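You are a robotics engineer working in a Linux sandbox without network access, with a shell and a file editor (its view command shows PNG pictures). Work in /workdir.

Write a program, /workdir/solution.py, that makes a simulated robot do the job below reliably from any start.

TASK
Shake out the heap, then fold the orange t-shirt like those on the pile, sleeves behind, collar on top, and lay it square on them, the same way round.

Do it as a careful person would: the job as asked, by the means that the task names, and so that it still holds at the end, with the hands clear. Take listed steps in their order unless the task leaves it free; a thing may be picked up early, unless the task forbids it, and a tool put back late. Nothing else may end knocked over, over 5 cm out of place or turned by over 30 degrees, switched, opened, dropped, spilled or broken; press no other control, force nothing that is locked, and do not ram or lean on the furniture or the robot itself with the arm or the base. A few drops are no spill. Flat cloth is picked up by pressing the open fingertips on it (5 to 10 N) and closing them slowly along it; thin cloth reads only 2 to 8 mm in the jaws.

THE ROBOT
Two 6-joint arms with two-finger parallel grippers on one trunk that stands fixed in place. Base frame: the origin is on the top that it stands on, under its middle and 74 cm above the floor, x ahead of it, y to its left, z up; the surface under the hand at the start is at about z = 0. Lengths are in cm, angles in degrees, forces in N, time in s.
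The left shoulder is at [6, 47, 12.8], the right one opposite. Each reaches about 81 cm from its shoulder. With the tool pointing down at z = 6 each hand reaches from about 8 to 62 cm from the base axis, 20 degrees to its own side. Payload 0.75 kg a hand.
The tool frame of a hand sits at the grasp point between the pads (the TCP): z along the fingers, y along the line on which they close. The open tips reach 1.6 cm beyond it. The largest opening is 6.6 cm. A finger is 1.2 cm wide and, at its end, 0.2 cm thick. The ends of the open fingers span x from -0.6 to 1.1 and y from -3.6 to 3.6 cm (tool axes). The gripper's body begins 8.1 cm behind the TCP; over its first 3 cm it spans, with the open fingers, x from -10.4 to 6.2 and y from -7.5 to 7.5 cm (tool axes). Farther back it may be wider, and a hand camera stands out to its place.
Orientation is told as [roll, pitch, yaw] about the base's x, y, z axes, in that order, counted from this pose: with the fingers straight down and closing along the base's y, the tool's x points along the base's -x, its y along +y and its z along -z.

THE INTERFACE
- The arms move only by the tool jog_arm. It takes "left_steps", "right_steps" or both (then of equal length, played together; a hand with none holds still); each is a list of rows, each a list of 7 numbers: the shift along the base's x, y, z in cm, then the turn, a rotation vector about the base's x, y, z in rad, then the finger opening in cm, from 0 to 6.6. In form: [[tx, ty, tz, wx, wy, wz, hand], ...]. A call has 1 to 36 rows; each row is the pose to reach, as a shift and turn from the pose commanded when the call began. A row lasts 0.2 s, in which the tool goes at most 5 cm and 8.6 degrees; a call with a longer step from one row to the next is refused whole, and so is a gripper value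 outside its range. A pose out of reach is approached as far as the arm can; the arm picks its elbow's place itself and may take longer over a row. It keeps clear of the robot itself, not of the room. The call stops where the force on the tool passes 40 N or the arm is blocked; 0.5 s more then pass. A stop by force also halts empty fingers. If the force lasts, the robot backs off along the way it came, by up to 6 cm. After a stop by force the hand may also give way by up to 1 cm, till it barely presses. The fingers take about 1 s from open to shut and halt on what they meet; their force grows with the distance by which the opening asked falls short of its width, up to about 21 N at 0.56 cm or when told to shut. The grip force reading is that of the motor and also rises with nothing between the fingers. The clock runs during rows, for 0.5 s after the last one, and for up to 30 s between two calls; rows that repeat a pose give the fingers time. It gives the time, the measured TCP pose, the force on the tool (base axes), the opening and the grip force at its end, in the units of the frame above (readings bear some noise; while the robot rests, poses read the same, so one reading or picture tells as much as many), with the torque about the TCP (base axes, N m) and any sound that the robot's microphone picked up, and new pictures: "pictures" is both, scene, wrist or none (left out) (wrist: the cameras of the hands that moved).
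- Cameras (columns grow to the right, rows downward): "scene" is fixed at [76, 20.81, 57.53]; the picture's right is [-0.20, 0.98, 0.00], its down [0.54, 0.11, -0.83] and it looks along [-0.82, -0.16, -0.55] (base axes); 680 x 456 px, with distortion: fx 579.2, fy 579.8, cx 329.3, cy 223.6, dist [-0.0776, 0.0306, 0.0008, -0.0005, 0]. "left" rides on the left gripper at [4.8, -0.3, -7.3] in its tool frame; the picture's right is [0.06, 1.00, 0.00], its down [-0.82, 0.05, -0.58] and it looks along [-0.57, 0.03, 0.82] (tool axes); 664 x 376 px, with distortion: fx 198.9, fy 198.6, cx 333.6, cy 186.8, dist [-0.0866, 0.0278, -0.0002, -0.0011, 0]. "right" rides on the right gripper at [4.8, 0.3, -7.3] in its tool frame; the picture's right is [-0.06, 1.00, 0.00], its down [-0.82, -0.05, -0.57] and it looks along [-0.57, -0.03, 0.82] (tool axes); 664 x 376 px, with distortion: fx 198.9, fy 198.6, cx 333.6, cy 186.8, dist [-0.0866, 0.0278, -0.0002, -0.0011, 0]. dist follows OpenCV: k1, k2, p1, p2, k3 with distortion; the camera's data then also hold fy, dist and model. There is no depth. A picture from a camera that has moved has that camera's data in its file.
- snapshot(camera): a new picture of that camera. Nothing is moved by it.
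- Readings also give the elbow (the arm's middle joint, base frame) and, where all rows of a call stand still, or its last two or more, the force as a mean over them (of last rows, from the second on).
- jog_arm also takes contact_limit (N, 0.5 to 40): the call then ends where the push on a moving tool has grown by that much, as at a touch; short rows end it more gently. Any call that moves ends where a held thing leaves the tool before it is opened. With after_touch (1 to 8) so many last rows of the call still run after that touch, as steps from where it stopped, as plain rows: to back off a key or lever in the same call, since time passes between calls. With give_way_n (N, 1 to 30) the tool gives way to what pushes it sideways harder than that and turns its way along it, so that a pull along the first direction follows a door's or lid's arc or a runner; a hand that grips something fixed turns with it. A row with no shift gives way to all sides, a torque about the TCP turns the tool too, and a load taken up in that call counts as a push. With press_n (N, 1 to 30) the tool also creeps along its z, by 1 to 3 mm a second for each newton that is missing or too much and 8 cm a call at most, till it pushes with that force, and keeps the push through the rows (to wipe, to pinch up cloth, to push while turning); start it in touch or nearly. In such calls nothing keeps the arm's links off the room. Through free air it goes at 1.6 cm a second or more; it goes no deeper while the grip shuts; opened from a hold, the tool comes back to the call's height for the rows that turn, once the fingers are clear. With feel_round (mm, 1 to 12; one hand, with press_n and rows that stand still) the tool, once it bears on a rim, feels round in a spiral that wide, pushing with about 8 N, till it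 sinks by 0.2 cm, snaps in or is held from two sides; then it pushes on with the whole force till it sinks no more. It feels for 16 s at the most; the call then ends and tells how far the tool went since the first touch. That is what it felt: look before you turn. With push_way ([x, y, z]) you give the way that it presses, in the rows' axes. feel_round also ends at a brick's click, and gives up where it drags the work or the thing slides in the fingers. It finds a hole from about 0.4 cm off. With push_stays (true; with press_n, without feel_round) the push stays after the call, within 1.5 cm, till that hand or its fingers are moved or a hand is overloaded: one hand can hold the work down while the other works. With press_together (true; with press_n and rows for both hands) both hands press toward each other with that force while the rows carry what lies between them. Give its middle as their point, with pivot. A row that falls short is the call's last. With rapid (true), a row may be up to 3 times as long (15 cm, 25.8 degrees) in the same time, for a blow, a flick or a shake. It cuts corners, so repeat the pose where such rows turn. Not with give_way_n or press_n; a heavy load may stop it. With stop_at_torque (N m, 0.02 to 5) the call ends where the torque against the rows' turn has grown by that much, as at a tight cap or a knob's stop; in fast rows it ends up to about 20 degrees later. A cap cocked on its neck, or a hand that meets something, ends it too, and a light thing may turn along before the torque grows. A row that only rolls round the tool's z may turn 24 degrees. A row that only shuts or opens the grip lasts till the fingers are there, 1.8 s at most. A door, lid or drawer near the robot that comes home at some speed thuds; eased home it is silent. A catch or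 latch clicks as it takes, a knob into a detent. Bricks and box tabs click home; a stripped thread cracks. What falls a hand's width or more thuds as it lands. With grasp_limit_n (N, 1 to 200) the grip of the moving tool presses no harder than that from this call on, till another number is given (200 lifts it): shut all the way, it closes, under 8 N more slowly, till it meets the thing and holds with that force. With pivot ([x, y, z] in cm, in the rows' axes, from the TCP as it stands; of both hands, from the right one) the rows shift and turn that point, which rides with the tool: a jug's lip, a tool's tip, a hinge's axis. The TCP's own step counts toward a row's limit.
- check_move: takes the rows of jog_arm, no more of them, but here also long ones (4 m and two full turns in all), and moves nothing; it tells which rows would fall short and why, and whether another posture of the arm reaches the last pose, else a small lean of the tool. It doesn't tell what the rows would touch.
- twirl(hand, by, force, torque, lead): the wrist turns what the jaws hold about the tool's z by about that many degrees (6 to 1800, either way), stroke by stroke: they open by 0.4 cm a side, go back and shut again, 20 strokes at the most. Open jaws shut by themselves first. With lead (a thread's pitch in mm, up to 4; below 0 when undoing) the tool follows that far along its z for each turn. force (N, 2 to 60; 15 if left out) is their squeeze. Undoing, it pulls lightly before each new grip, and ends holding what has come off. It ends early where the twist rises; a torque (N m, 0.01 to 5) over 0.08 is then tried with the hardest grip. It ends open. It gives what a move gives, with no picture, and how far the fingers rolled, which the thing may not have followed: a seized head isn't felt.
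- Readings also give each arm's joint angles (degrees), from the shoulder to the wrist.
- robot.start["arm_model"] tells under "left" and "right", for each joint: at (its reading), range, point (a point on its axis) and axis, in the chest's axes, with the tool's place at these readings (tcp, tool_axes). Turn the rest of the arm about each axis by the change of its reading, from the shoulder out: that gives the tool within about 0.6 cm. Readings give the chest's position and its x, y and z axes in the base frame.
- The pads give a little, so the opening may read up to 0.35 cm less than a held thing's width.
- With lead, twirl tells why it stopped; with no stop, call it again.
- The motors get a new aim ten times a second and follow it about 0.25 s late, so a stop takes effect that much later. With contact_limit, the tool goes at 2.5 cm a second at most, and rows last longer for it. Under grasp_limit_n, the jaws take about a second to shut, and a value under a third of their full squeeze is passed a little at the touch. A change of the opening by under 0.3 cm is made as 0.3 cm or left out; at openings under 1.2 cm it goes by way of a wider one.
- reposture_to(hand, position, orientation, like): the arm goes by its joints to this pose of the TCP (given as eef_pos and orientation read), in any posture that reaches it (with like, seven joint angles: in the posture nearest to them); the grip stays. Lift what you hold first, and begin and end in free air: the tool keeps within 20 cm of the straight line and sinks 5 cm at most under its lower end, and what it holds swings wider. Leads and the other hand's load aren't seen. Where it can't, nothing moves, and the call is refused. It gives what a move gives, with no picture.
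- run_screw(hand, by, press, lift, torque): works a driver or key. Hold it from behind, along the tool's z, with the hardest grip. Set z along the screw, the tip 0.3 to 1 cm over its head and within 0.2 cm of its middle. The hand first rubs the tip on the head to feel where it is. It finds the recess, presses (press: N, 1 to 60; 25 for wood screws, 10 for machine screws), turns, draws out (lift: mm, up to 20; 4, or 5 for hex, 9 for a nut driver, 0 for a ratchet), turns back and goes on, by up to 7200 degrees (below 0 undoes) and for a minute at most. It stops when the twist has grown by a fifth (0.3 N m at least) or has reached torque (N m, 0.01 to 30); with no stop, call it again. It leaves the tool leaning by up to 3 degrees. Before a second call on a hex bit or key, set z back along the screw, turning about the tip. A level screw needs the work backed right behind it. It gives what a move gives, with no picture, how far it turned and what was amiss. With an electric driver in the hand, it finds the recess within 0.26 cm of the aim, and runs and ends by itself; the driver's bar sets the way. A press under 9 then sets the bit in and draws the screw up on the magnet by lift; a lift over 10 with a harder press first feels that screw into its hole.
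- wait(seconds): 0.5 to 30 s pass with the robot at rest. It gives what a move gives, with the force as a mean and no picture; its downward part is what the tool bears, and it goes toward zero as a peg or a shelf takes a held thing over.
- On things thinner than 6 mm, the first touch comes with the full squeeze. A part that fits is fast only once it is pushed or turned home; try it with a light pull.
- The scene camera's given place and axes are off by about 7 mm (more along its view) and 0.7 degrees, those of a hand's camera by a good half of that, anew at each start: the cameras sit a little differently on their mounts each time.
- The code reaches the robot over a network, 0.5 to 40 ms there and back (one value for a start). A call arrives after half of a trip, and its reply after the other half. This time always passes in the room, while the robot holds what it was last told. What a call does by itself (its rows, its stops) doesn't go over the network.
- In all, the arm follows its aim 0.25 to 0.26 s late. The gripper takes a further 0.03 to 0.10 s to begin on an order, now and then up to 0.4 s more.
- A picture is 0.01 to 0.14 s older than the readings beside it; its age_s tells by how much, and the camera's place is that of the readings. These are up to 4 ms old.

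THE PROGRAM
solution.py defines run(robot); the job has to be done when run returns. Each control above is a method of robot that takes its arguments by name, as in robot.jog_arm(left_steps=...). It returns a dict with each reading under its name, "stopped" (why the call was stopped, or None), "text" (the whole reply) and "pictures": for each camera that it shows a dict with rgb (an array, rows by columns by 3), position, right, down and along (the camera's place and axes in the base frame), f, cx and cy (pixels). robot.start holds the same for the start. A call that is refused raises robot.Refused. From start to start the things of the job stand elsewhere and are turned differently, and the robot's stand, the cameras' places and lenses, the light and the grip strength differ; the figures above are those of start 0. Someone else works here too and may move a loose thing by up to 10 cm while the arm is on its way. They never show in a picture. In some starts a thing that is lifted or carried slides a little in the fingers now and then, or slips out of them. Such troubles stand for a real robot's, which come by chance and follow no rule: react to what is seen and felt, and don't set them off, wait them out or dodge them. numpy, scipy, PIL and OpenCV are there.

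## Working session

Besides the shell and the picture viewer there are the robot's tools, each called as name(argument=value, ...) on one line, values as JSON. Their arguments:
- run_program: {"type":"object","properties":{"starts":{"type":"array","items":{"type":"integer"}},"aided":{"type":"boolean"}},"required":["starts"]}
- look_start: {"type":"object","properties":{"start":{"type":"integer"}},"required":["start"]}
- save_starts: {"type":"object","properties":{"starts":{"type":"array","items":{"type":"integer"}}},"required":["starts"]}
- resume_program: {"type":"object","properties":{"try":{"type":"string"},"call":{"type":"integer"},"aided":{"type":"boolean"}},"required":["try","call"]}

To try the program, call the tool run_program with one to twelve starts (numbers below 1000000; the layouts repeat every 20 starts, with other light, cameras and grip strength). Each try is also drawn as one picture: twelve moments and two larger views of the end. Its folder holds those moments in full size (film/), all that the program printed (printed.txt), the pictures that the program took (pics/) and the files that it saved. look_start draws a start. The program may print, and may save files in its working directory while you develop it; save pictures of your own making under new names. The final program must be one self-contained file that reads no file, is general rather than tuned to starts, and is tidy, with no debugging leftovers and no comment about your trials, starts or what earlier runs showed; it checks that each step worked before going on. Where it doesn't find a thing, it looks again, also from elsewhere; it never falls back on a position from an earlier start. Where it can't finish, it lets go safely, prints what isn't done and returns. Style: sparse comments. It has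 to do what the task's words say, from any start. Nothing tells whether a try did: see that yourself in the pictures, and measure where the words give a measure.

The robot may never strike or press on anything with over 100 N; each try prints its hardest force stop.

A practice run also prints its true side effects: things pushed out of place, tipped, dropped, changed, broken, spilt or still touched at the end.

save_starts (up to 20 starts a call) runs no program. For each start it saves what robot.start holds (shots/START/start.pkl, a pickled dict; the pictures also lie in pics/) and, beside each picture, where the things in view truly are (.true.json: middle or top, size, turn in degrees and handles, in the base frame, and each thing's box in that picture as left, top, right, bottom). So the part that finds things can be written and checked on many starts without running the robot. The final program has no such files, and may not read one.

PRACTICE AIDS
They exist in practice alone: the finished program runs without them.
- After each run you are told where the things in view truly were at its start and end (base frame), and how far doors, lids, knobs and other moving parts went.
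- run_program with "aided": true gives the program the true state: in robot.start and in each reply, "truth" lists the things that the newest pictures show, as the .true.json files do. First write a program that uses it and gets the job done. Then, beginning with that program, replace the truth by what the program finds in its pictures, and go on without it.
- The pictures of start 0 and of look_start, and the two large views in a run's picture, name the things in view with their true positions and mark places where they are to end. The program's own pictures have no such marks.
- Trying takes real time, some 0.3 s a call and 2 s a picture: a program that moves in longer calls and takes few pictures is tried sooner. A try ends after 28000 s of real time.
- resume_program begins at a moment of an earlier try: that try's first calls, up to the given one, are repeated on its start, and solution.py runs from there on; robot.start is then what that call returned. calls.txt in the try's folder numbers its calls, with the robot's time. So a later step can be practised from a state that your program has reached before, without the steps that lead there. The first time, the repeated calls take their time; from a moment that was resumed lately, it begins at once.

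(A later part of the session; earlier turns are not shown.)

View /workdir/v/a.png

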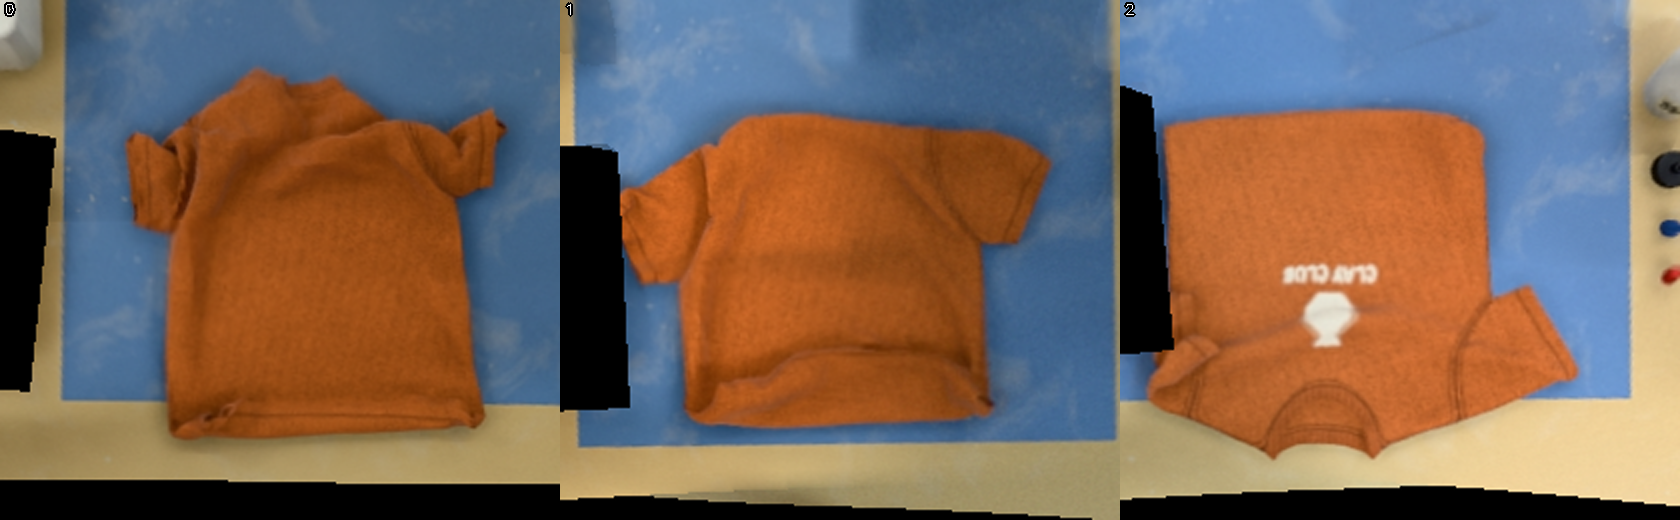

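```bash
cd /workdir && ls && ls dev tools runs && cat dev/lib0.py
```

```text
dev
pics
runs
shots
solution.py
start0
tools
v
dev:
e1.py
e2.py
e3.py
e4.py
e5.py
e6.py
eyes.py
lib0.py
vis.py

runs:
002_start2
003_start2
003_start3
003_start4
003_start6
004_start6
005_start6
006_start6
007_start6
008_start0
008_start1
008_start2
008_start3
008_start4
008_start5
008_start6
008_start9

tools:
cal1.py
col.py
last.sh
mont.py
orth.py
import time, pickle
import numpy as np, cv2
from scipy.spatial.transform import Rotation as Rot

_log = open('log.txt', 'a')
def log(*a):
    print(*a, file=_log, flush=True)

R0 = np.diag([-1.0, 1.0, -1.0])
SH = {'left': np.array([6, 47, 12.8]), 'right': np.array([6, -47, 12.8])}
OTHER = {'left': 'right', 'right': 'left'}
SIDE = {'left': 1, 'right': -1}

def rpy(r, p, y):
    return Rot.from_euler('xyz', [r, p, y], degrees=True).as_matrix() @ R0

def ypr(yaw, lean=0, spin=0):
    return Rot.from_euler('ZYZ', [yaw, -lean, spin], degrees=True).as_matrix() @ R0

def azim(h, p):
    return np.degrees(np.arctan2(p[1] - SH[h][1], p[0] - SH[h][0]))

def out(h, p, lean=0, spin=0):
    return ypr(azim(h, p), lean, spin)

def ik(h, p, R):
    w = np.array(p, float) - 19.97 * R[:, 2] - SH[h]
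    az = np.arctan2(w[1], w[0]); d = np.linalg.norm(w)
    if d > 60.55: return None
    bend = np.arccos((d * d - 30.59 ** 2 - 900) / (60 * 30.59))
    up = np.arctan2(np.hypot(w[0], w[1]), w[2]) - np.arctan2(30 * np.sin(bend), 30.59 + 30 * np.cos(bend))
    F = Rot.from_euler('ZY', [az, up + bend]).as_matrix()
    a, b_, c = Rot.from_matrix(F.T @ R).as_euler('ZYZ', degrees=True)
    if abs(a) > 120: a, b_, c = a - 180 * np.sign(a), -b_, c - 180 * np.sign(c)
    return np.round([np.degrees(az), np.degrees(up) - 11.3, np.degrees(bend) + 11.3, a, b_, c, d], 1)

def ok(h, p, R, far=59.8):
    q = ik(h, p, R)
    return q is not None and q[6] <= far and -100 < q[1] < 67 and q[2] < 172 and 12 < q[4] < 123 and abs(q[5]) < 170 and abs(q[3]) < 100

def reachable(h, p, R):
    """R leaned outward as little as needed"""
    a = np.radians(azim(h, p)); ax = np.array([np.sin(a), -np.cos(a), 0])
    turn = lambda d: Rot.from_rotvec(ax * np.radians(d)).as_matrix() @ R
    if ok(h, p, R): return R
    for d in sorted(range(-80, 100, 4), key=abs):
        if ok(h, p, turn(d)):
            lo, hi = d - 4 * np.sign(d), d
            for _ in range(5):
                m = (lo + hi) / 2
                lo, hi = (lo, m) if ok(h, p, turn(m)) else (m, hi)
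            return turn(hi)
    return R

def grasp_rot(h, p, jaw, leans=(0, 10, 20, 30, 40, 50)):
    """jaws closing level along the direction jaw (degrees), least lean"""
    az = azim(h, p); yaw = az + (jaw - 90 - az + 90) % 180 - 90
    for l in leans:
        R = ypr(yaw, l)
        if ok(h, np.r_[p[:2], 1], R, 59) and ok(h, np.r_[p[:2], 8], R, 59.8): return R

class Bot:
    def __init__(s, robot):
        s.r = robot; s.last = robot.start; s.n = 0; s.t0 = time.time(); s.calls = 0
        s.w = {h: min(6.6, max(0, s.last[h + '_gripper_width'])) for h in SH}
        for h in SH:
            if s.w[h] < 2.5: s.w[h] = 0
        s.tr = robot.start.get('truth')
    def pos(s, h): return np.array(s.last[h + '_eef_pos'], float)
    def rot(s, h): return rpy(*s.last[h + '_orientation'])
    def take(s, res, tag='', hands=SH):
        s.last = res; s.calls += 1
        log('#%d [%s] t=%.1f real=%.0f' % (s.calls, tag, res['t'], time.time() - s.t0), res['stopped'] or '', ' | '.join('%s %s %s F%s w %s/%s' % (h[0], res[h + '_eef_pos'], res[h + '_orientation'], res[h + '_ft_force'], res[h + '_gripper_width'], res[h + '_finger_force']) for h in hands))
        for l in res['text'].split('\n'):
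            if not l.startswith(('t:', 'left_', 'right_', 'chest', 'left joints allow', 'right joints allow')): log('      >', l)
        return res
    def path(s, left=None, right=None, step=4.5, turn=8.2, tag='go', **kw):
        """each hand: list of waypoints (pos, R, opening[, rows])"""
        ways = {h: t for h, t in (('left', left), ('right', right)) if t is not None}
        cur = {h: (s.pos(h), s.rot(h), s.w[h]) for h in ways}
        seq = {h: [cur[h]] for h in ways}
        for k in range(max(len(w) for w in ways.values())):
            n = 1; nxt = {}
            for h, w in ways.items():
                t = tuple(w[k]) if k < len(w) else ()
                t = t + (None,) * (4 - len(t))
                p = cur[h][0] if t[0] is None else np.array(t[0], float)
                R = cur[h][1] if t[1] is None else t[1]
                nxt[h] = (p, R, cur[h][2] if t[2] is None else t[2])
                ang = np.degrees(Rot.from_matrix(R @ cur[h][1].T).magnitude())
                n = max(n, int(np.ceil(np.linalg.norm(p - cur[h][0]) / step - 1e-6)), int(np.ceil(ang / turn - 1e-6)), t[3] or 1)
            for h in ways:
                (p0, A, w0), (p1, B, w1) = cur[h], nxt[h]
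                rv = Rot.from_matrix(B @ A.T).as_rotvec()
                for i in range(1, n + 1):
                    seq[h].append((p0 + (p1 - p0) * i / n, Rot.from_rotvec(rv * i / n).as_matrix() @ A, w0 + (w1 - w0) * i / n))
            cur = nxt
        for h in ways:
            seq[h] = seq[h][:1] + [(p, reachable(h, p, R), w) for p, R, w in seq[h][1:]]
        fine = {h: seq[h][:1] for h in ways}
        for k in range(1, len(next(iter(seq.values())))):
            rv = {h: Rot.from_matrix(seq[h][k][1] @ seq[h][k - 1][1].T).as_rotvec() for h in ways}
            n = max(1, int(np.ceil(max(np.degrees(np.linalg.norm(v)) for v in rv.values()) / (turn + .3))))
            for h in ways:
                (p0, A, w0), (p1, B, w1) = seq[h][k - 1], seq[h][k]
                fine[h] += [(p0 + (p1 - p0) * i / n, Rot.from_rotvec(rv[h] * i / n).as_matrix() @ A, w0 + (w1 - w0) * i / n) for i in range(1, n + 1)]
        seq = fine
        N = len(next(iter(seq.values())))
        for a in range(0, N - 1, 36):
            args = {}
            for h in ways:
                p0, A, _ = seq[h][a]
                args[h + '_steps'] = [[float(x) for x in np.r_[p - p0, Rot.from_matrix(R @ A.T).as_rotvec(), np.clip(w, 0, 6.6)]] for p, R, w in seq[h][a + 1:a + 37]]
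                s.w[h] = args[h + '_steps'][-1][6]
            res = s.take(s.r.jog_arm(**args, **kw), tag, ways)
            if res['stopped']: break
        return res
    def go(s, left=None, right=None, **kw):
        return s.path(left=None if left is None else [left], right=None if right is None else [right], **kw)
    def one(s, h, *way, **kw):
        return s.path(**{h: list(way)}, **kw)
    def snap(s, cam, tag=''):
        res = s.r.snapshot(camera=cam); s.calls += 1
        p = res['pictures'][cam]
        p = dict(p); p['cam'] = cam; p['state'] = {k: v for k, v in s.last.items() if k != 'pictures'}; p['truth'] = res.get('truth')
        name = 's%02d_%s_%s' % (s.n, cam, tag); s.n += 1
        pickle.dump(p, open(name + '.pkl', 'wb')); cv2.imwrite(name + '.png', p['rgb'][..., ::-1])
        log('#%d snap' % s.calls, name)
        if res.get('truth'):
            s.tr = res['truth']
            t = s.shirt()
            if t: log('   TRUTH', {k: v for k, v in t.items() if k not in ('name', 'box', 'corners')})
        return p
    def shirt(s):
        for t in s.tr or []:
            if t['name'] == 'orange t-shirt': return t

def pinch(b, tg, force=6, n=6, w=6.6):
    """tg: hand -> (point, R)"""
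    b.path(**{h: [(np.r_[p[:2], 0] - 8 * R[:, 2], R, w), (np.r_[p[:2], 0] - 2.4 * R[:, 2],)] for h, (p, R) in tg.items()}, tag='down')
    b.path(**{h: [(None, None, w, 3), (None, None, 0, n), (None, None, 0, 2)] for h in tg}, press_n=force, tag='pinch')

def top(b):
    b.go(left=([30, 16, 40], ypr(-40, 0), 6.6), right=([30, -16, 40], ypr(40, 0), 6.6))
    b.snap('left', 'top'); b.snap('right', 'top'); b.snap('scene')

def corners(b):
    b.snap('scene')
    return np.array(b.shirt()['own_corners']), np.array(b.shirt()['centre'])

def take2(b, p1, p2, c, inset=1.5, w=5):
    hl, hr = (p1, p2) if p1[1] > p2[1] else (p2, p1)
    tg = {}
    for h, p in (('left', hl), ('right', hr)):
        d = (c - p)[:2]; d /= np.linalg.norm(d)
        q = p[:2] + inset * d
        R = grasp_rot(h, q, np.degrees(np.arctan2(d[1], d[0])), (0, 10, 20))
        if R is None: R = grasp_rot(h, q, azim(h, q) + 90)
        tg[h] = (np.r_[q, 0], R)
        log(h, q, ik(h, np.r_[q, 2], R))
    pinch(b, tg, w=w)

def sym(b, half, pts, yaw=70, lean=20, y0=0, **kw):
    ways = {h: [([x, y0 + SIDE[h] * half, z], ypr(-yaw * SIDE[h], lean), *r) for x, z, *r in pts] for h in SH}
    return b.path(**ways, **kw)

def release(b, up=14, out=3):
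    b.path(**{h: [(None, None, 3.5, 2), (b.pos(h) + [0, SIDE[h] * out, up],)] for h in SH}, tag='release')
```

```bash
cd /workdir && cat dev/vis.py dev/eyes.py dev/e6.py
```

```text
import numpy as np, cv2
from scipy.spatial.transform import Rotation as Rot
from scipy.optimize import least_squares

class View:
    def __init__(s, pic, fixed=False):
        s.rgb = np.ascontiguousarray(pic['rgb'])
        s.p0 = np.array(pic['position'], float)
        s.R0 = Rot.from_matrix(np.array([pic['right'], pic['down'], pic['along']], float).T).as_matrix()
        s.p, s.R = s.p0.copy(), s.R0.copy()
        s.K = np.array([[pic['f'], 0, pic['cx']], [0, pic.get('fy', pic['f']), pic['cy']], [0, 0, 1.0]])
        s.dist = np.array(pic.get('dist', [0] * 5), float)
        s.spread = np.r_[[np.radians(0.5)] * 3, [0.5] * 3] if fixed else np.r_[[np.radians(2.5)] * 3, [0.5] * 3]
        c = cv2.GaussianBlur(s.rgb.astype(np.float32), (0, 0), 0.7)
        hue, sat, val = cv2.split(cv2.cvtColor(c, cv2.COLOR_RGB2HSV))
        s.dark = (val < 40) | ((val < 75) & (sat < 0.35))
        s.blue = (hue > 198) & (hue < 232) & (sat > 0.22) & ~s.dark
        s.orange = (hue > 10) & (hue < 31.5) & (sat > 0.52) & ~s.dark
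        s.top = (hue > 33) & (hue < 62) & (sat > 0.2) & (sat < 0.62) & (val > 70)
        s.white = (sat < 0.3) & (val > 130) & ((hue < 100) | (sat < 0.12))
        s.sat, s.val = sat, val
        s.rim = s.mat_rim((c[..., 2] + 2) / (c[..., 0] + c[..., 2] + 4))

    def mat_rim(s, tone):
        n, lab, st, _ = cv2.connectedComponentsWithStats(s.blue.astype(np.uint8))
        mat = np.isin(lab, [i for i in range(1, n) if st[i, 4] > 400])
        k = np.ones((3, 3), np.uint8)
        if mat.sum() < 400 or s.top.sum() < 100: return np.zeros((0, 3))
        near = cv2.dilate(mat.astype(np.uint8), k, iterations=5) > 0
        if (near & s.top).sum() < 50: return np.zeros((0, 3))
        level = (np.median(tone[mat]) + np.median(tone[near & s.top])) / 2
        m = ((tone > level) & near).astype(np.uint8)
        edge = (m > cv2.erode(m, k))
        edge &= cv2.dilate(cv2.erode(mat.astype(np.uint8), k), k, iterations=3) > 0
        edge &= cv2.dilate(cv2.erode(s.top.astype(np.uint8), k), k, iterations=3) > 0
        edge &= cv2.dilate((s.orange | s.dark).astype(np.uint8), k, iterations=3) == 0
        v, u = np.nonzero(edge)
        if len(u) < 20: return np.zeros((0, 3))
        i = np.linspace(0, len(u) - 1, min(len(u), 300)).astype(int); u, v = u[i], v[i]
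        gv, gu = np.gradient(tone); gu, gv = gu[v, u], gv[v, u]
        t = np.clip((level - tone[v, u]) / (gu ** 2 + gv ** 2 + 1e-6), -40, 40)
        return s.local(np.c_[u + np.clip(t * gu, -1.5, 1.5), v + np.clip(t * gv, -1.5, 1.5)])

    def local(s, uv):
        xy = cv2.undistortPointsIter(np.array(uv, float).reshape(-1, 1, 2), s.K, s.dist, None, None, (3, 30, 1e-6)).reshape(-1, 2)
        d = np.c_[xy, np.ones(len(xy))]
        return d / np.linalg.norm(d, axis=1)[:, None]

    def ground(s, uv, z=0.0):
        d = s.local(uv) @ s.R.T
        return s.p + d * ((z - s.p[2]) / d[:, 2])[:, None]

    def project(s, P):
        q = (np.asarray(P, float) - s.p) @ s.R
        zc = np.maximum(q[..., 2], 1e-3); x, y = q[..., 0] / zc, q[..., 1] / zc
        r2 = np.minimum(x * x + y * y, 25); k1, k2, p1, p2, k3 = s.dist
        f = 1 + r2 * (k1 + r2 * (k2 + r2 * k3))
        u = s.K[0, 0] * (x * f + 2 * p1 * x * y + p2 * (r2 + 2 * x * x)) + s.K[0, 2]
        v = s.K[1, 1] * (y * f + p1 * (r2 + 2 * y * y) + 2 * p2 * x * y) + s.K[1, 2]
        return np.clip(u, -1e4, 1e4).astype(np.float32), np.clip(v, -1e4, 1e4).astype(np.float32)

    def shift(s, e):
        s.R = Rot.from_rotvec(e[:3]).as_matrix() @ s.R0; s.p = s.p0 + e[3:]

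def mat_corners(m):
    c, sn = np.cos(m[4]), np.sin(m[4])
    q = np.array([[-1, -1], [1, -1], [1, 1], [-1, 1]]) * m[2:4] / 2
    return np.c_[q @ np.array([[c, sn], [-sn, c]]) + m[:2], np.zeros(4)]

def rim_error(v, m):
    """angle from each rim ray to the nearest side of the mat"""
    C = mat_corners(m) - v.p
    n = np.cross(C, np.roll(C, -1, 0)); n /= np.linalg.norm(n, axis=1)[:, None]
    e = v.rim @ v.R.T @ n.T
    return e.max(1) if np.sum(n @ (np.r_[m[:2], 0] - v.p)) < 0 else e.min(1)

def adjust(views, m, free=True):
    """fits the cameras' errors, and if free the mat, to the mat's rim in the pictures"""
    n = len(views); x = np.r_[m, np.zeros(6 * n)]
    prior = np.r_[np.full(5, 1e-2 if free else 1e10), np.concatenate([v.spread for v in views]) ** -2.0]
    x0 = x.copy()
    def error(v, y):
        v.shift(y[5:]); return rim_error(v, y[:5])
    for scale in [0.06] * 4 + [0.02] * 4 + [0.006] * 3 + [0.002] * 3:
        H = np.diag(prior); g = prior * (x - x0)
        for i, v in enumerate(views):
            if not len(v.rim): continue
            k = np.r_[0:5, 5 + 6 * i:11 + 6 * i]; r = error(v, x[k])
            J = np.array([error(v, x[k] + d) - r for d in np.eye(11) * 1e-5]).T * 1e5
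            w = 0.2 / min(scale, 0.006) ** 2 / (1 + (r / scale) ** 2) ** 2
            H[np.ix_(k, k)] += J.T @ (J * w[:, None]); g[k] += J.T @ (w * r)
        x -= np.linalg.solve(H, g)
    for i, v in enumerate(views): v.shift(x[5 + 6 * i:11 + 6 * i])
    return x[:5], x[5:].reshape(-1, 6)

def fit_mat(views):
    P = []
    for v in views:
        d = v.rim @ v.R.T; d = d[d[:, 2] < -0.4]
        P.append(v.p - d * (v.p[2] / d[:, 2])[:, None])
    P = np.concatenate(P)[:, :2]
    lo, hi = np.percentile(P, 4, 0), np.percentile(P, 96, 0)
    return adjust(views, np.r_[(lo + hi) / 2, hi - lo, 0])

def align(v, m):
    return adjust([v], m, False)[1][0]

def ortho(v, z=0.5, res=0.15, box=(0, 70, -45, 55)):
    """picture of the top: rows run along -x, columns along -y"""
    X, Y = np.meshgrid(np.arange(box[1], box[0], -res), np.arange(box[3], box[2], -res), indexing='ij')
    u, w = v.project(np.dstack([X, Y, np.full_like(X, z)]))
    return cv2.remap(v.rgb, u, w, cv2.INTER_CUBIC)
RES = 0.2
BOX = (-2.0, 72.0, -44.0, 62.0)
GX, GY = np.meshgrid(np.arange(BOX[1], BOX[0], -RES), np.arange(BOX[3], BOX[2], -RES), indexing='ij')

def to_xy(uv):
    uv = np.asarray(uv, float)
    return np.stack([BOX[1] - uv[..., 1] * RES, BOX[3] - uv[..., 0] * RES], -1)

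def to_uv(xy):
    xy = np.asarray(xy, float)
    return np.stack([(BOX[3] - xy[..., 1]) / RES, (BOX[1] - xy[..., 0]) / RES], -1)

def disc(cm):
    n = 2 * int(round(cm / RES)) + 1
    return cv2.getStructuringElement(cv2.MORPH_ELLIPSE, (n, n))

def unit(deg):
    return np.array([np.cos(np.radians(deg)), np.sin(np.radians(deg))])

def heading(d):
    return np.degrees(np.arctan2(d[1], d[0]))

def rectangle(centre, angle, length, width):
    a, b = unit(angle) * length / 2, unit(angle + 90) * width / 2
    return np.array([centre - a - b, centre + a - b, centre + a + b, centre - a + b])

def clear_part(v, pile=None):
    """pixels that neither the fingers nor the pile cover"""
    grey = (v.dark | ((v.sat < 0.4) & (v.val < 125) & ~v.blue & ~v.top)).astype(np.uint8)
    grey = cv2.morphologyEx(grey, cv2.MORPH_OPEN, np.ones((3, 3), np.uint8))
    _, lab, st, _ = cv2.connectedComponentsWithStats(grey)
    hid = (st[:, 4] > 1500)[lab] & (grey > 0)
    hid = cv2.dilate(hid.astype(np.uint8), np.ones((9, 9), np.uint8))
    return hid == 0

def warp(v, img, z):
    u, w = v.project(np.dstack([GX, GY, np.full_like(GX, z)]))
    return cv2.remap(img.astype(np.float32), u, w, cv2.INTER_LINEAR)

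def shadow_of(v, outline, height, z):
    """cells of the plane z that a block on the top hides from this view"""
    top = v.p[:2] + (outline - v.p[:2]) * (v.p[2] - z) / (v.p[2] - height)
    m = np.zeros(GX.shape, np.uint8)
    cv2.fillConvexPoly(m, cv2.convexHull(np.round(to_uv(np.r_[outline, top])).astype(np.int32)), 1)
    return m > 0

def plan_view(views, z, pile=None):
    """colour, cloth share and print share of each cell of the plane z, from the steepest views"""
    total = np.zeros(GX.shape, np.float32); acc = np.zeros(GX.shape + (5,), np.float32)
    for v in views:
        layers = warp(v, np.dstack([v.rgb, v.orange, v.white, clear_part(v)]), z)
        seen = layers[..., 5] > 0.99
        if pile is not None:
            seen &= ~shadow_of(v, rectangle(pile['centre'], pile['angle'], pile['length'] + 2.5, pile['width'] + 3), pile['height'], z)
        h = v.p[2] - z
        steep = h * h / (h * h + (GX - v.p[0]) ** 2 + (GY - v.p[1]) ** 2)
        w = np.minimum(cv2.distanceTransform(seen.astype(np.uint8), cv2.DIST_L2, 3) / 10, 1) * steep ** 6 / h ** 2 * 1e3
        total += w; acc += layers[..., :5] * w[..., None]
    acc /= np.maximum(total, 1e-12)[..., None]
    return acc[..., :3], acc[..., 3], acc[..., 4], total > 1e-9

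def blobs(orange, white, least=60):
    """filled outlines of the orange things"""
    m = cv2.morphologyEx((orange > 0.5).astype(np.uint8), cv2.MORPH_OPEN, disc(0.3))
    m |= (orange + white > 0.5) & (cv2.morphologyEx(m, cv2.MORPH_CLOSE, disc(4)) > 0)
    m = cv2.morphologyEx(m, cv2.MORPH_CLOSE, disc(0.3))
    found = []
    for c in cv2.findContours(m, cv2.RETR_EXTERNAL, cv2.CHAIN_APPROX_NONE)[0]:
        if cv2.contourArea(c) * RES ** 2 > least:
            f = np.zeros(GX.shape, np.uint8); cv2.drawContours(f, [c], -1, 1, -1)
            found.append(f > 0)
    return sorted(found, key=lambda f: -f.sum())

def outline(mask):
    c = max(cv2.findContours(mask.astype(np.uint8), cv2.RETR_EXTERNAL, cv2.CHAIN_APPROX_NONE)[0], key=len)
    return to_xy(c[:, 0])

def middle(mask):
    return np.array([GX[mask].mean(), GY[mask].mean()])
def look(b, left=None, right=None, tag=''):
    res = b.go(left=left, right=right, pictures='wrist', tag='look')
    vs = []
    for h, p in res['pictures'].items():
        p = dict(p); p['cam'] = h; p['truth'] = res.get('truth')
        pickle.dump(p, open('p%03d_%s_%s.pkl' % (b.calls, h, tag), 'wb'))
        vs.append(View(p))
    b.tr = res.get('truth') or b.tr
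    return vs

def survey(b, tag, first=False):
    yc = 0 if first else b.mat[1]
    vs = []
    for x, z in ((20, 34), (41, 30)):
        vs += look(b, ([x, yc + 14, z], ypr(0), 6.6), ([x, yc - 14, z], ypr(0), 6.6), tag)
    t = b.shirt()
    if first:
        for x in (38, 24): vs += look(b, left=([x, 34, 30], ypr(0), 6.6), tag=tag)
        b.mat, E = fit_mat(vs); log('mat', b.mat)
        pl = max([t for t in b.r.start['truth'] + b.tr if 'folded' in t['name']], key=lambda t: t['centre'][2])
        b.pile = dict(centre=np.array(pl['centre'][:2]), angle=pl['yaw'] + 90, length=22.9, width=18.9, height=4.2)
    else:
        for v in vs: align(v, b.mat)
    rgb, o, w, seen = plan_view(vs, 0.6, b.pile)
    m = blobs(o, w)[0]
    im = np.clip(rgb, 0, 255).astype(np.uint8)[..., ::-1].copy()
    cv2.imwrite('o%03d_%s.png' % (b.calls, tag), im)
    pickle.dump(dict(mask=m, white=w, truth=t, mat=b.mat, pile=b.pile), open('o%03d_%s.pkl' % (b.calls, tag), 'wb'))
    log('SURVEY', tag, 'area', m.sum() * RES ** 2, {k: v for k, v in t.items() if k in ('own_corners', 'lies_open', 'neck', 'top_z')})
    return m, t

def shut(b, hands, w, force=6):
    for i in range(3):
        res = b.path(**{h: ([(None, None, w, 2)] if i == 0 else []) + [(None, None, 0, 5 if i == 0 else 2), (None, None, 0, 1)] for h in hands}, press_n=force, tag='pinch')
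        if not res['stopped']: break

def pinch(b, tg, w=5):
    b.path(**{h: [(np.r_[p[:2], 0] - 11 * R[:, 2], R, w), (np.r_[p[:2], 0] - 2.2 * R[:, 2],)] for h, (p, R) in tg.items()}, tag='down')
    shut(b, tg, w)

def tip_grasp(h, m, tip, across):
    near = m & (np.hypot(GX - tip[0], GY - tip[1]) < 5)
    d = middle(near) - tip; d /= np.linalg.norm(d)
    q = tip + d * (2.0 if across else 1.3)
    for dev in (0, 20, -20, 40, -40, 60, -60, 90):
        R = grasp_rot(h, q, heading(d) + 90 * across + dev, (0, 10, 20))
        if R is not None: return np.r_[q, 0], R
    return np.r_[q, 0], grasp_rot(h, q, azim(h, q) + 90)

def drag(b, a, e, length):
    h = 'left'
    p = b.pos(h)
    R = lambda q, l: out(h, q, l)
    top = np.array([34, a[1] + 2, 52.])
    b.one(h, (p + [0, 0, 10],), (top, R(top, 60)), tag='lift')
    way = [(top + [0, 0, -10],), (top + [0, 0, -10],), (top,), (top,)] * 2
    b.one(h, *way, step=14, rapid=True, tag='shake')
    A = np.r_[a, length + 2]; Bq = np.r_[a, length - 6]; E = np.r_[e, 4]
    b.one(h, (A, R(A, 60)), (Bq, None, None, 3), (E, R(E, 25)), (None, None, 4, 2), (E + [0, 0, 14],), tag='lay')

def run(robot):
    b = Bot(robot)
    across = int(robot.start['left_eef_pos'][0] * 100) % 2
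    log('across', across)
    m, t = survey(b, 'start', True)
    c = middle(m); yc = b.mat[1]
    g = np.r_[c, 4.5]; R = reachable('left', g, out('left', g))
    b.path(left=[(g + [0, 0, 14], R, 5), (g,), (None, None, 0, 3)], right=[([22, -32, 30], ypr(20))], tag='heap')
    a, e = np.array([52, yc + 12]), np.array([20, yc - 14]); d = (a - e) / np.linalg.norm(a - e)
    drag(b, a - 6 * d, e, 36)
    for k in range(3):
        m, t = survey(b, 'band%d' % k)
        o = outline(m); cs = np.array(t['own_corners'])[:, :2]
        held = np.linalg.norm(cs - e, axis=1).argmin()
        if k and held >= 2: break
        tip = o[(o @ d).argmax()]
        b.go(right=([22, -32, 30], ypr(20)))
        pinch(b, {'left': tip_grasp('left', m, tip, across)})
        drag(b, a, e, 47)
    snapto = lambda p: o[np.linalg.norm(o - p, axis=1).argmin()]
    pinch(b, {'left': tip_grasp('left', m, snapto(cs[5 - held]), across), 'right': tip_grasp('right', m, snapto(cs[held]), across)})
    b.path(**{h: [(b.pos(h) + [0, 0, 10],)] for h in SH})
    sym(b, 19.5, [(40, 40)], y0=yc)
    sym(b, 19.5, [(40, 30), (40, 30), (40, 40), (40, 40)] * 2, y0=yc, step=14, rapid=True)
    sym(b, 19.5, [(48, 32), (47, 24, None, 3), (20, 4)], y0=yc)
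    release(b)
    m, t = survey(b, 'sleeves')
    o = outline(m); cs = np.array(t['own_corners'])[:, :2]
    hl, hr = (cs[0], cs[1]) if cs[0, 1] > cs[1, 1] else (cs[1], cs[0])
    pinch(b, {'left': tip_grasp('left', m, snapto(hl), across), 'right': tip_grasp('right', m, snapto(hr), across)})
    b.path(**{h: [(b.pos(h) + [0, 0, 8],)] for h in SH})
    sym(b, 12.5, [(38, 46)], y0=yc, lean=40)
    sym(b, 12.5, [(38, 36), (38, 36), (38, 46), (38, 46)] * 2, y0=yc, step=14, rapid=True, lean=40)
    b.snap('scene', 'up')
    sym(b, 12.5, [(49, 42), (49, 42, None, 3), (48, 33), (17, 4)], y0=yc)
    release(b)
    m, t = survey(b, 'flat')
```

```bash
cd /workdir && cat tools/orth.py tools/last.sh tools/mont.py && COLS=4 python tools/orth.py '008*' 0.7 '*flat*' ; ls runs/008_start3; tail -30 runs/008_start3/log.txt | cut -c1-260
```

```text
import sys,glob,pickle,os
sys.path[:0]=['dev','tools']
import numpy as np,cv2
from mont import mont
exec(open('dev/eyes.py').read())
pat=sys.argv[1]; sc=float(sys.argv[2]) if len(sys.argv)>2 else .8
sub=sys.argv[3] if len(sys.argv)>3 else 'o*'
rows=[]
for d in sorted(glob.glob('runs/'+pat),key=lambda s:(s.split('_start')[0],int(s.split('start')[1]))):
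    r=[]
    for f in sorted(glob.glob(d+'/'+sub+'.png')):
        if '_start.png' in f: continue
        im=cv2.imread(f); 
        if os.path.exists(f[:-3]+'pkl'):
            k=pickle.load(open(f[:-3]+'pkl','rb'))
            if k.get('truth'):
                for i,p in enumerate(k['truth']['own_corners']+[k['truth']['neck']]):
                    u=to_uv(p[:2]).astype(int); cv2.circle(im,tuple(u),2,(255,255,255),-1); cv2.putText(im,'HHSSN'[i],tuple(u+[3,-3]),0,.4,(0,0,0),1)
        r.append((im[40:340,150:490],d.split('start')[1]+' '+os.path.basename(f)[1:-4]))
    rows.append(r)
n=max(len(r) for r in rows)
if os.environ.get('COLS'):
    a=sum(rows,[]); n=int(os.environ['COLS'])
else:
    a=sum([r+[(np.zeros((10,10,3),np.uint8),'')]*(n-len(r)) for r in rows],[])
mont([x[0] for x in a],n,'v/a.png',sc,[x[1] for x in a])
#!/bin/bash
cd /workdir; d=$(ls -dt runs/* | head -1); echo $d $(date +%T); grep -v snap $d/log.txt | uniq | cut -c1-${W:-220}; tail -1 $d/calls.txt
python3 tools/mont.py v/a.png ${C:-3} ${S:-0.8} $d/${1:-s*}.png
import sys,cv2,numpy as np
def mont(files,cols,out,scale=1.0,labels=None):
    ims=[cv2.imread(f) if isinstance(f,str) else f for f in files]
    ims=[cv2.resize(i,None,fx=scale,fy=scale,interpolation=cv2.INTER_AREA if scale<1 else cv2.INTER_CUBIC) for i in ims]
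    h=max(i.shape[0] for i in ims);w=max(i.shape[1] for i in ims)
    rows=(len(ims)+cols-1)//cols
    M=np.zeros((rows*h,cols*w,3),np.uint8)
    for k,i in enumerate(ims):
        r,c=divmod(k,cols);M[r*h:r*h+i.shape[0],c*w:c*w+i.shape[1]]=i
        t=labels[k] if labels else (files[k].split('/')[-1][:-4] if isinstance(files[k],str) else str(k))
        cv2.putText(M,str(t),(c*w+4,r*h+14),0,0.5,(0,0,0),3);cv2.putText(M,str(t),(c*w+4,r*h+14),0,0.5,(255,255,255),1)
    cv2.imwrite(out,M)
if __name__=='__main__':
    mont(sys.argv[4:],int(sys.argv[2]),sys.argv[1],float(sys.argv[3]))
calls.txt
film
film.png
log.txt
o004_start.pkl
o004_start.png
o010_band0.pkl
o010_band0.png
o018_band1.pkl
o018_band1.png
o026_band2.pkl
o026_band2.png
o035_sleeves.pkl
o035_sleeves.png
o045_flat.pkl
o045_flat.png
p001_left_start.pkl
p001_right_start.pkl
p002_left_start.pkl
p002_right_start.pkl
p003_left_start.pkl
p004_left_start.pkl
p009_left_band0.pkl
p009_right_band0.pkl
p010_left_band0.pkl
p010_right_band0.pkl
p017_left_band1.pkl
p017_right_band1.pkl
p018_left_band1.pkl
p018_right_band1.pkl
p025_left_band2.pkl
p025_right_band2.pkl
p026_left_band2.pkl
p026_right_band2.pkl
p034_left_sleeves.pkl
p034_right_sleeves.pkl
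p035_left_sleeves.pkl
p035_right_sleeves.pkl
p044_left_flat.pkl
p044_right_flat.pkl
p045_left_flat.pkl
p045_right_flat.pkl
pics
printed.txt
s00_scene_up.pkl
s00_scene_up.png
solution.py
      > left hand out of reach, approached as far as the arm can: row 21 (row 21: the arm would meet the robot's body; short by 4.1 cm and 4.0 degrees)
#25 [look] t=80.4 real=586  l [21.86, -18.68, 6.2] [1.2, -29.1, -76.4] F[-0.5, -0.4, 0.2] w 4.22/0.0 | r [21.96, -31.09, 30.68] [0.4, 0.1, 17.8] F[-2.0, -2.6, -4.5] w 6.6/0.0
      > left hand out of reach, approached as far as the arm can: row 1 (row 1: the arm would meet the robot's body; short by 3.7 cm and 8.0 degrees)
#26 [look] t=83.3 real=594  l [41.38, 5.75, 29.2] [-11.7, -11.0, 1.3] F[5.7, -7.1, 2.9] w 6.6/0.1 | r [41.0, -21.33, 29.94] [-0.1, 0.2, 0.1] F[-6.4, -4.7, -5.6] w 6.6/0.0
SURVEY band2 area 412.0400000000001 {'top_z': 5.3, 'own_corners': [[46.2, -6.0, 1.3], [51.9, -7.3, 0.2], [47.6, 5.9, 0.1], [25.0, -22.3, 1.4]], 'lies_open': 0.33, 'neck': [40.6, -9.9, 3.4]}
#27 [down] t=86.1 real=605  l [46.46, 5.77, 3.95] [-1.5, -11.1, -7.2] F[0.2, -1.0, 2.0] w 4.95/0.1 | r [24.76, -20.9, 2.44] [0.0, -0.4, 1.5] F[1.0, 0.4, 2.7] w 4.99/0.1
#28 [pinch] t=90.2 real=654  l [46.76, 5.29, 2.1] [-1.9, -11.6, -7.7] F[-0.3, -0.6, 8.6] w 0.64/12.8 | r [24.86, -20.55, 1.89] [0.7, -1.0, 1.8] F[0.4, 2.9, 7.8] w 0.31/22.4
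#29 [go] t=91.9 real=675  l [46.65, 5.56, 9.47] [-0.1, -9.8, -7.7] F[-0.8, -0.5, -3.6] w 0.51/21.6 | r [24.65, -21.13, 10.6] [-1.1, 0.3, 1.8] F[0.9, 1.9, -4.6] w 0.31/22.3
#30 [go] t=93.9 real=704  l [42.21, 9.82, 33.78] [-3.2, -19.0, -51.4] F[-1.3, -0.8, -0.1] w 0.48/21.5 | r [36.54, -25.19, 34.06] [3.8, -16.0, 53.8] F[-3.9, -0.1, -5.3] w 0.29/21.7
      > left hand out of reach, approached as far as the arm can: row 7 (row 7: the arm is stretched; short by 1.8 cm and 3.0 degrees)
#31 [go] t=97.0 real=733  l [39.51, 11.28, 39.62] [3.4, -28.0, -72.4] F[-7.2, 2.0, -8.8] w 0.46/21.9 | r [39.96, -26.35, 40.18] [0.4, -20.5, 71.2] F[-6.4, 2.0, -8.5] w 0.29/22.0
#32 [go] t=100.4 real=769  l [20.4, 12.27, 4.82] [0.6, -21.2, -69.5] F[1.5, -10.9, 0.7] w 0.48/22.1 | r [20.06, -27.32, 4.54] [-0.2, -20.5, 69.1] F[2.8, 11.1, -1.5] w 0.29/22.2
#33 [release] t=107.1 real=810  l [20.36, 16.46, 17.59] [1.0, -18.7, -69.6] F[0.2, 0.4, -3.8] w 3.48/0.1 | r [19.97, -30.9, 17.5] [0.0, -19.1, 69.0] F[0.9, 1.6, -3.4] w 3.48/0.1
#34 [look] t=109.4 real=816  l [20.43, 6.19, 34.19] [0.9, -2.0, -1.0] F[-3.4, 8.0, -6.9] w 6.6/0.1 | r [20.29, -21.76, 34.43] [-1.5, -0.7, 0.4] F[-0.9, -4.2, -5.0] w 6.6/0.2
#35 [look] t=111.0 real=819  l [40.91, 6.75, 30.16] [-13.3, -10.9, 1.8] F[-0.4, 0.7, 1.3] w 6.6/0.1 | r [40.9, -21.46, 29.84] [0.1, 0.1, -0.3] F[-6.9, -4.5, -6.4] w 6.6/0.0
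SURVEY sleeves area 986.1200000000002 {'top_z': 5.1, 'own_corners': [[47.1, -19.6, 0.5], [46.3, 7.3, 1.1], [23.1, 9.4, 2.3], [20.1, -28.9, 1.6]], 'lies_open': 0.67, 'neck': [25.2, -6.1, 0.6]}
#36 [down] t=114.5 real=826  l [44.78, 7.07, 2.24] [-1.4, 0.4, -68.5] F[1.3, -0.9, 3.3] w 4.91/0.1 | r [45.37, -19.0, 2.58] [0.7, 0.1, 55.9] F[0.1, 0.7, 2.2] w 4.91/0.0
#37 [pinch] t=123.0 real=879  l [44.4, 6.58, 1.77] [-1.3, -0.3, -69.1] F[-2.6, 0.5, 8.2] w 0.44/21.7 | r [45.3, -18.57, 1.76] [0.7, -0.5, 56.2] F[0.6, 1.3, 7.9] w 0.26/21.9
#38 [go] t=123.9 real=887  l [44.41, 6.94, 7.04] [-2.2, 2.2, -69.0] F[1.5, -1.4, -2.6] w 0.44/22.1 | r [45.04, -18.96, 7.55] [1.6, 1.7, 56.1] F[0.5, 1.2, -4.0] w 0.26/22.3
#39 [go] t=125.9 real=900  l [40.48, 5.2, 37.03] [0.6, -31.7, -69.2] F[4.2, -4.5, 1.6] w 0.44/21.8 | r [40.53, -19.39, 37.8] [2.0, -30.9, 64.8] F[0.4, 0.9, -2.6] w 0.26/22.2
      > left hand out of reach, approached as far as the arm can: row 7 (row 7: the arm is stretched; short by 1.3 cm and 2.0 degrees)
#40 [go] t=128.9 real=916  l [37.67, 5.28, 46.77] [4.9, -50.4, -73.7] F[-4.7, 5.1, -8.1] w 0.44/21.9 | r [37.7, -20.45, 47.11] [-0.9, -41.2, 70.5] F[-6.1, -3.3, -8.3] w 0.26/22.1
#41 snap s00_scene_up
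   TRUTH {'centre': [37.9, -5.2, 26.6], 'top_z': 49.4, 'own_corners': [[38.6, -19.5, 46.0], [37.8, 4.7, 46.6], [38.5, 9.3, 15.5], [39.1, -22.7, 12.2]], 'lies_open': 0.14, 'neck': [37.7, -1.9, 7.2]}
#42 [go] t=133.7 real=947  l [16.68, 5.31, 4.88] [0.3, -20.7, -70.3] F[0.2, -0.6, 2.7] w 0.44/22.5 | r [16.66, -20.22, 4.77] [-0.3, -20.4, 70.5] F[0.0, -0.3, 2.3] w 0.26/22.6
#43 [release] t=135.8 real=958  l [16.74, 8.3, 17.41] [0.6, -19.2, -69.9] F[-0.1, 0.0, -3.0] w 3.54/0.0 | r [16.61, -23.21, 17.82] [-0.3, -19.3, 70.7] F[0.1, 1.9, -3.2] w 3.45/0.0
#44 [look] t=138.1 real=964  l [20.2, 6.09, 34.63] [0.3, -2.3, -1.9] F[-2.0, 8.9, -7.0] w 6.6/0.1 | r [20.2, -21.23, 34.49] [-0.5, -1.3, 0.4] F[-2.5, -2.7, -3.1] w 6.6/0.1
      > left hand out of reach, approached as far as the arm can: row 9 (row 9: joint 5 at its end (1 is at the shoulder); short by 0.5 cm and 2.0 degrees)
#45 [look] t=139.7 real=967  l [41.11, 6.62, 29.97] [-13.7, -11.0, 2.1] F[1.7, -1.7, 4.1] w 6.6/0.1 | r [41.07, -21.4, 29.73] [-0.3, 0.5, -0.5] F[-6.9, -4.9, -5.9] w 6.6/0.0
SURVEY flat area 1048.1600000000003 {'top_z': 4.3, 'own_corners': [[16.4, -21.6, 2.7], [16.5, 5.3, 2.4], [43.8, 11.8, 1.3], [46.0, -23.1, 0.1]], 'lies_open': 0.71, 'neck': [50.0, -3.3, 0.2]}
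```

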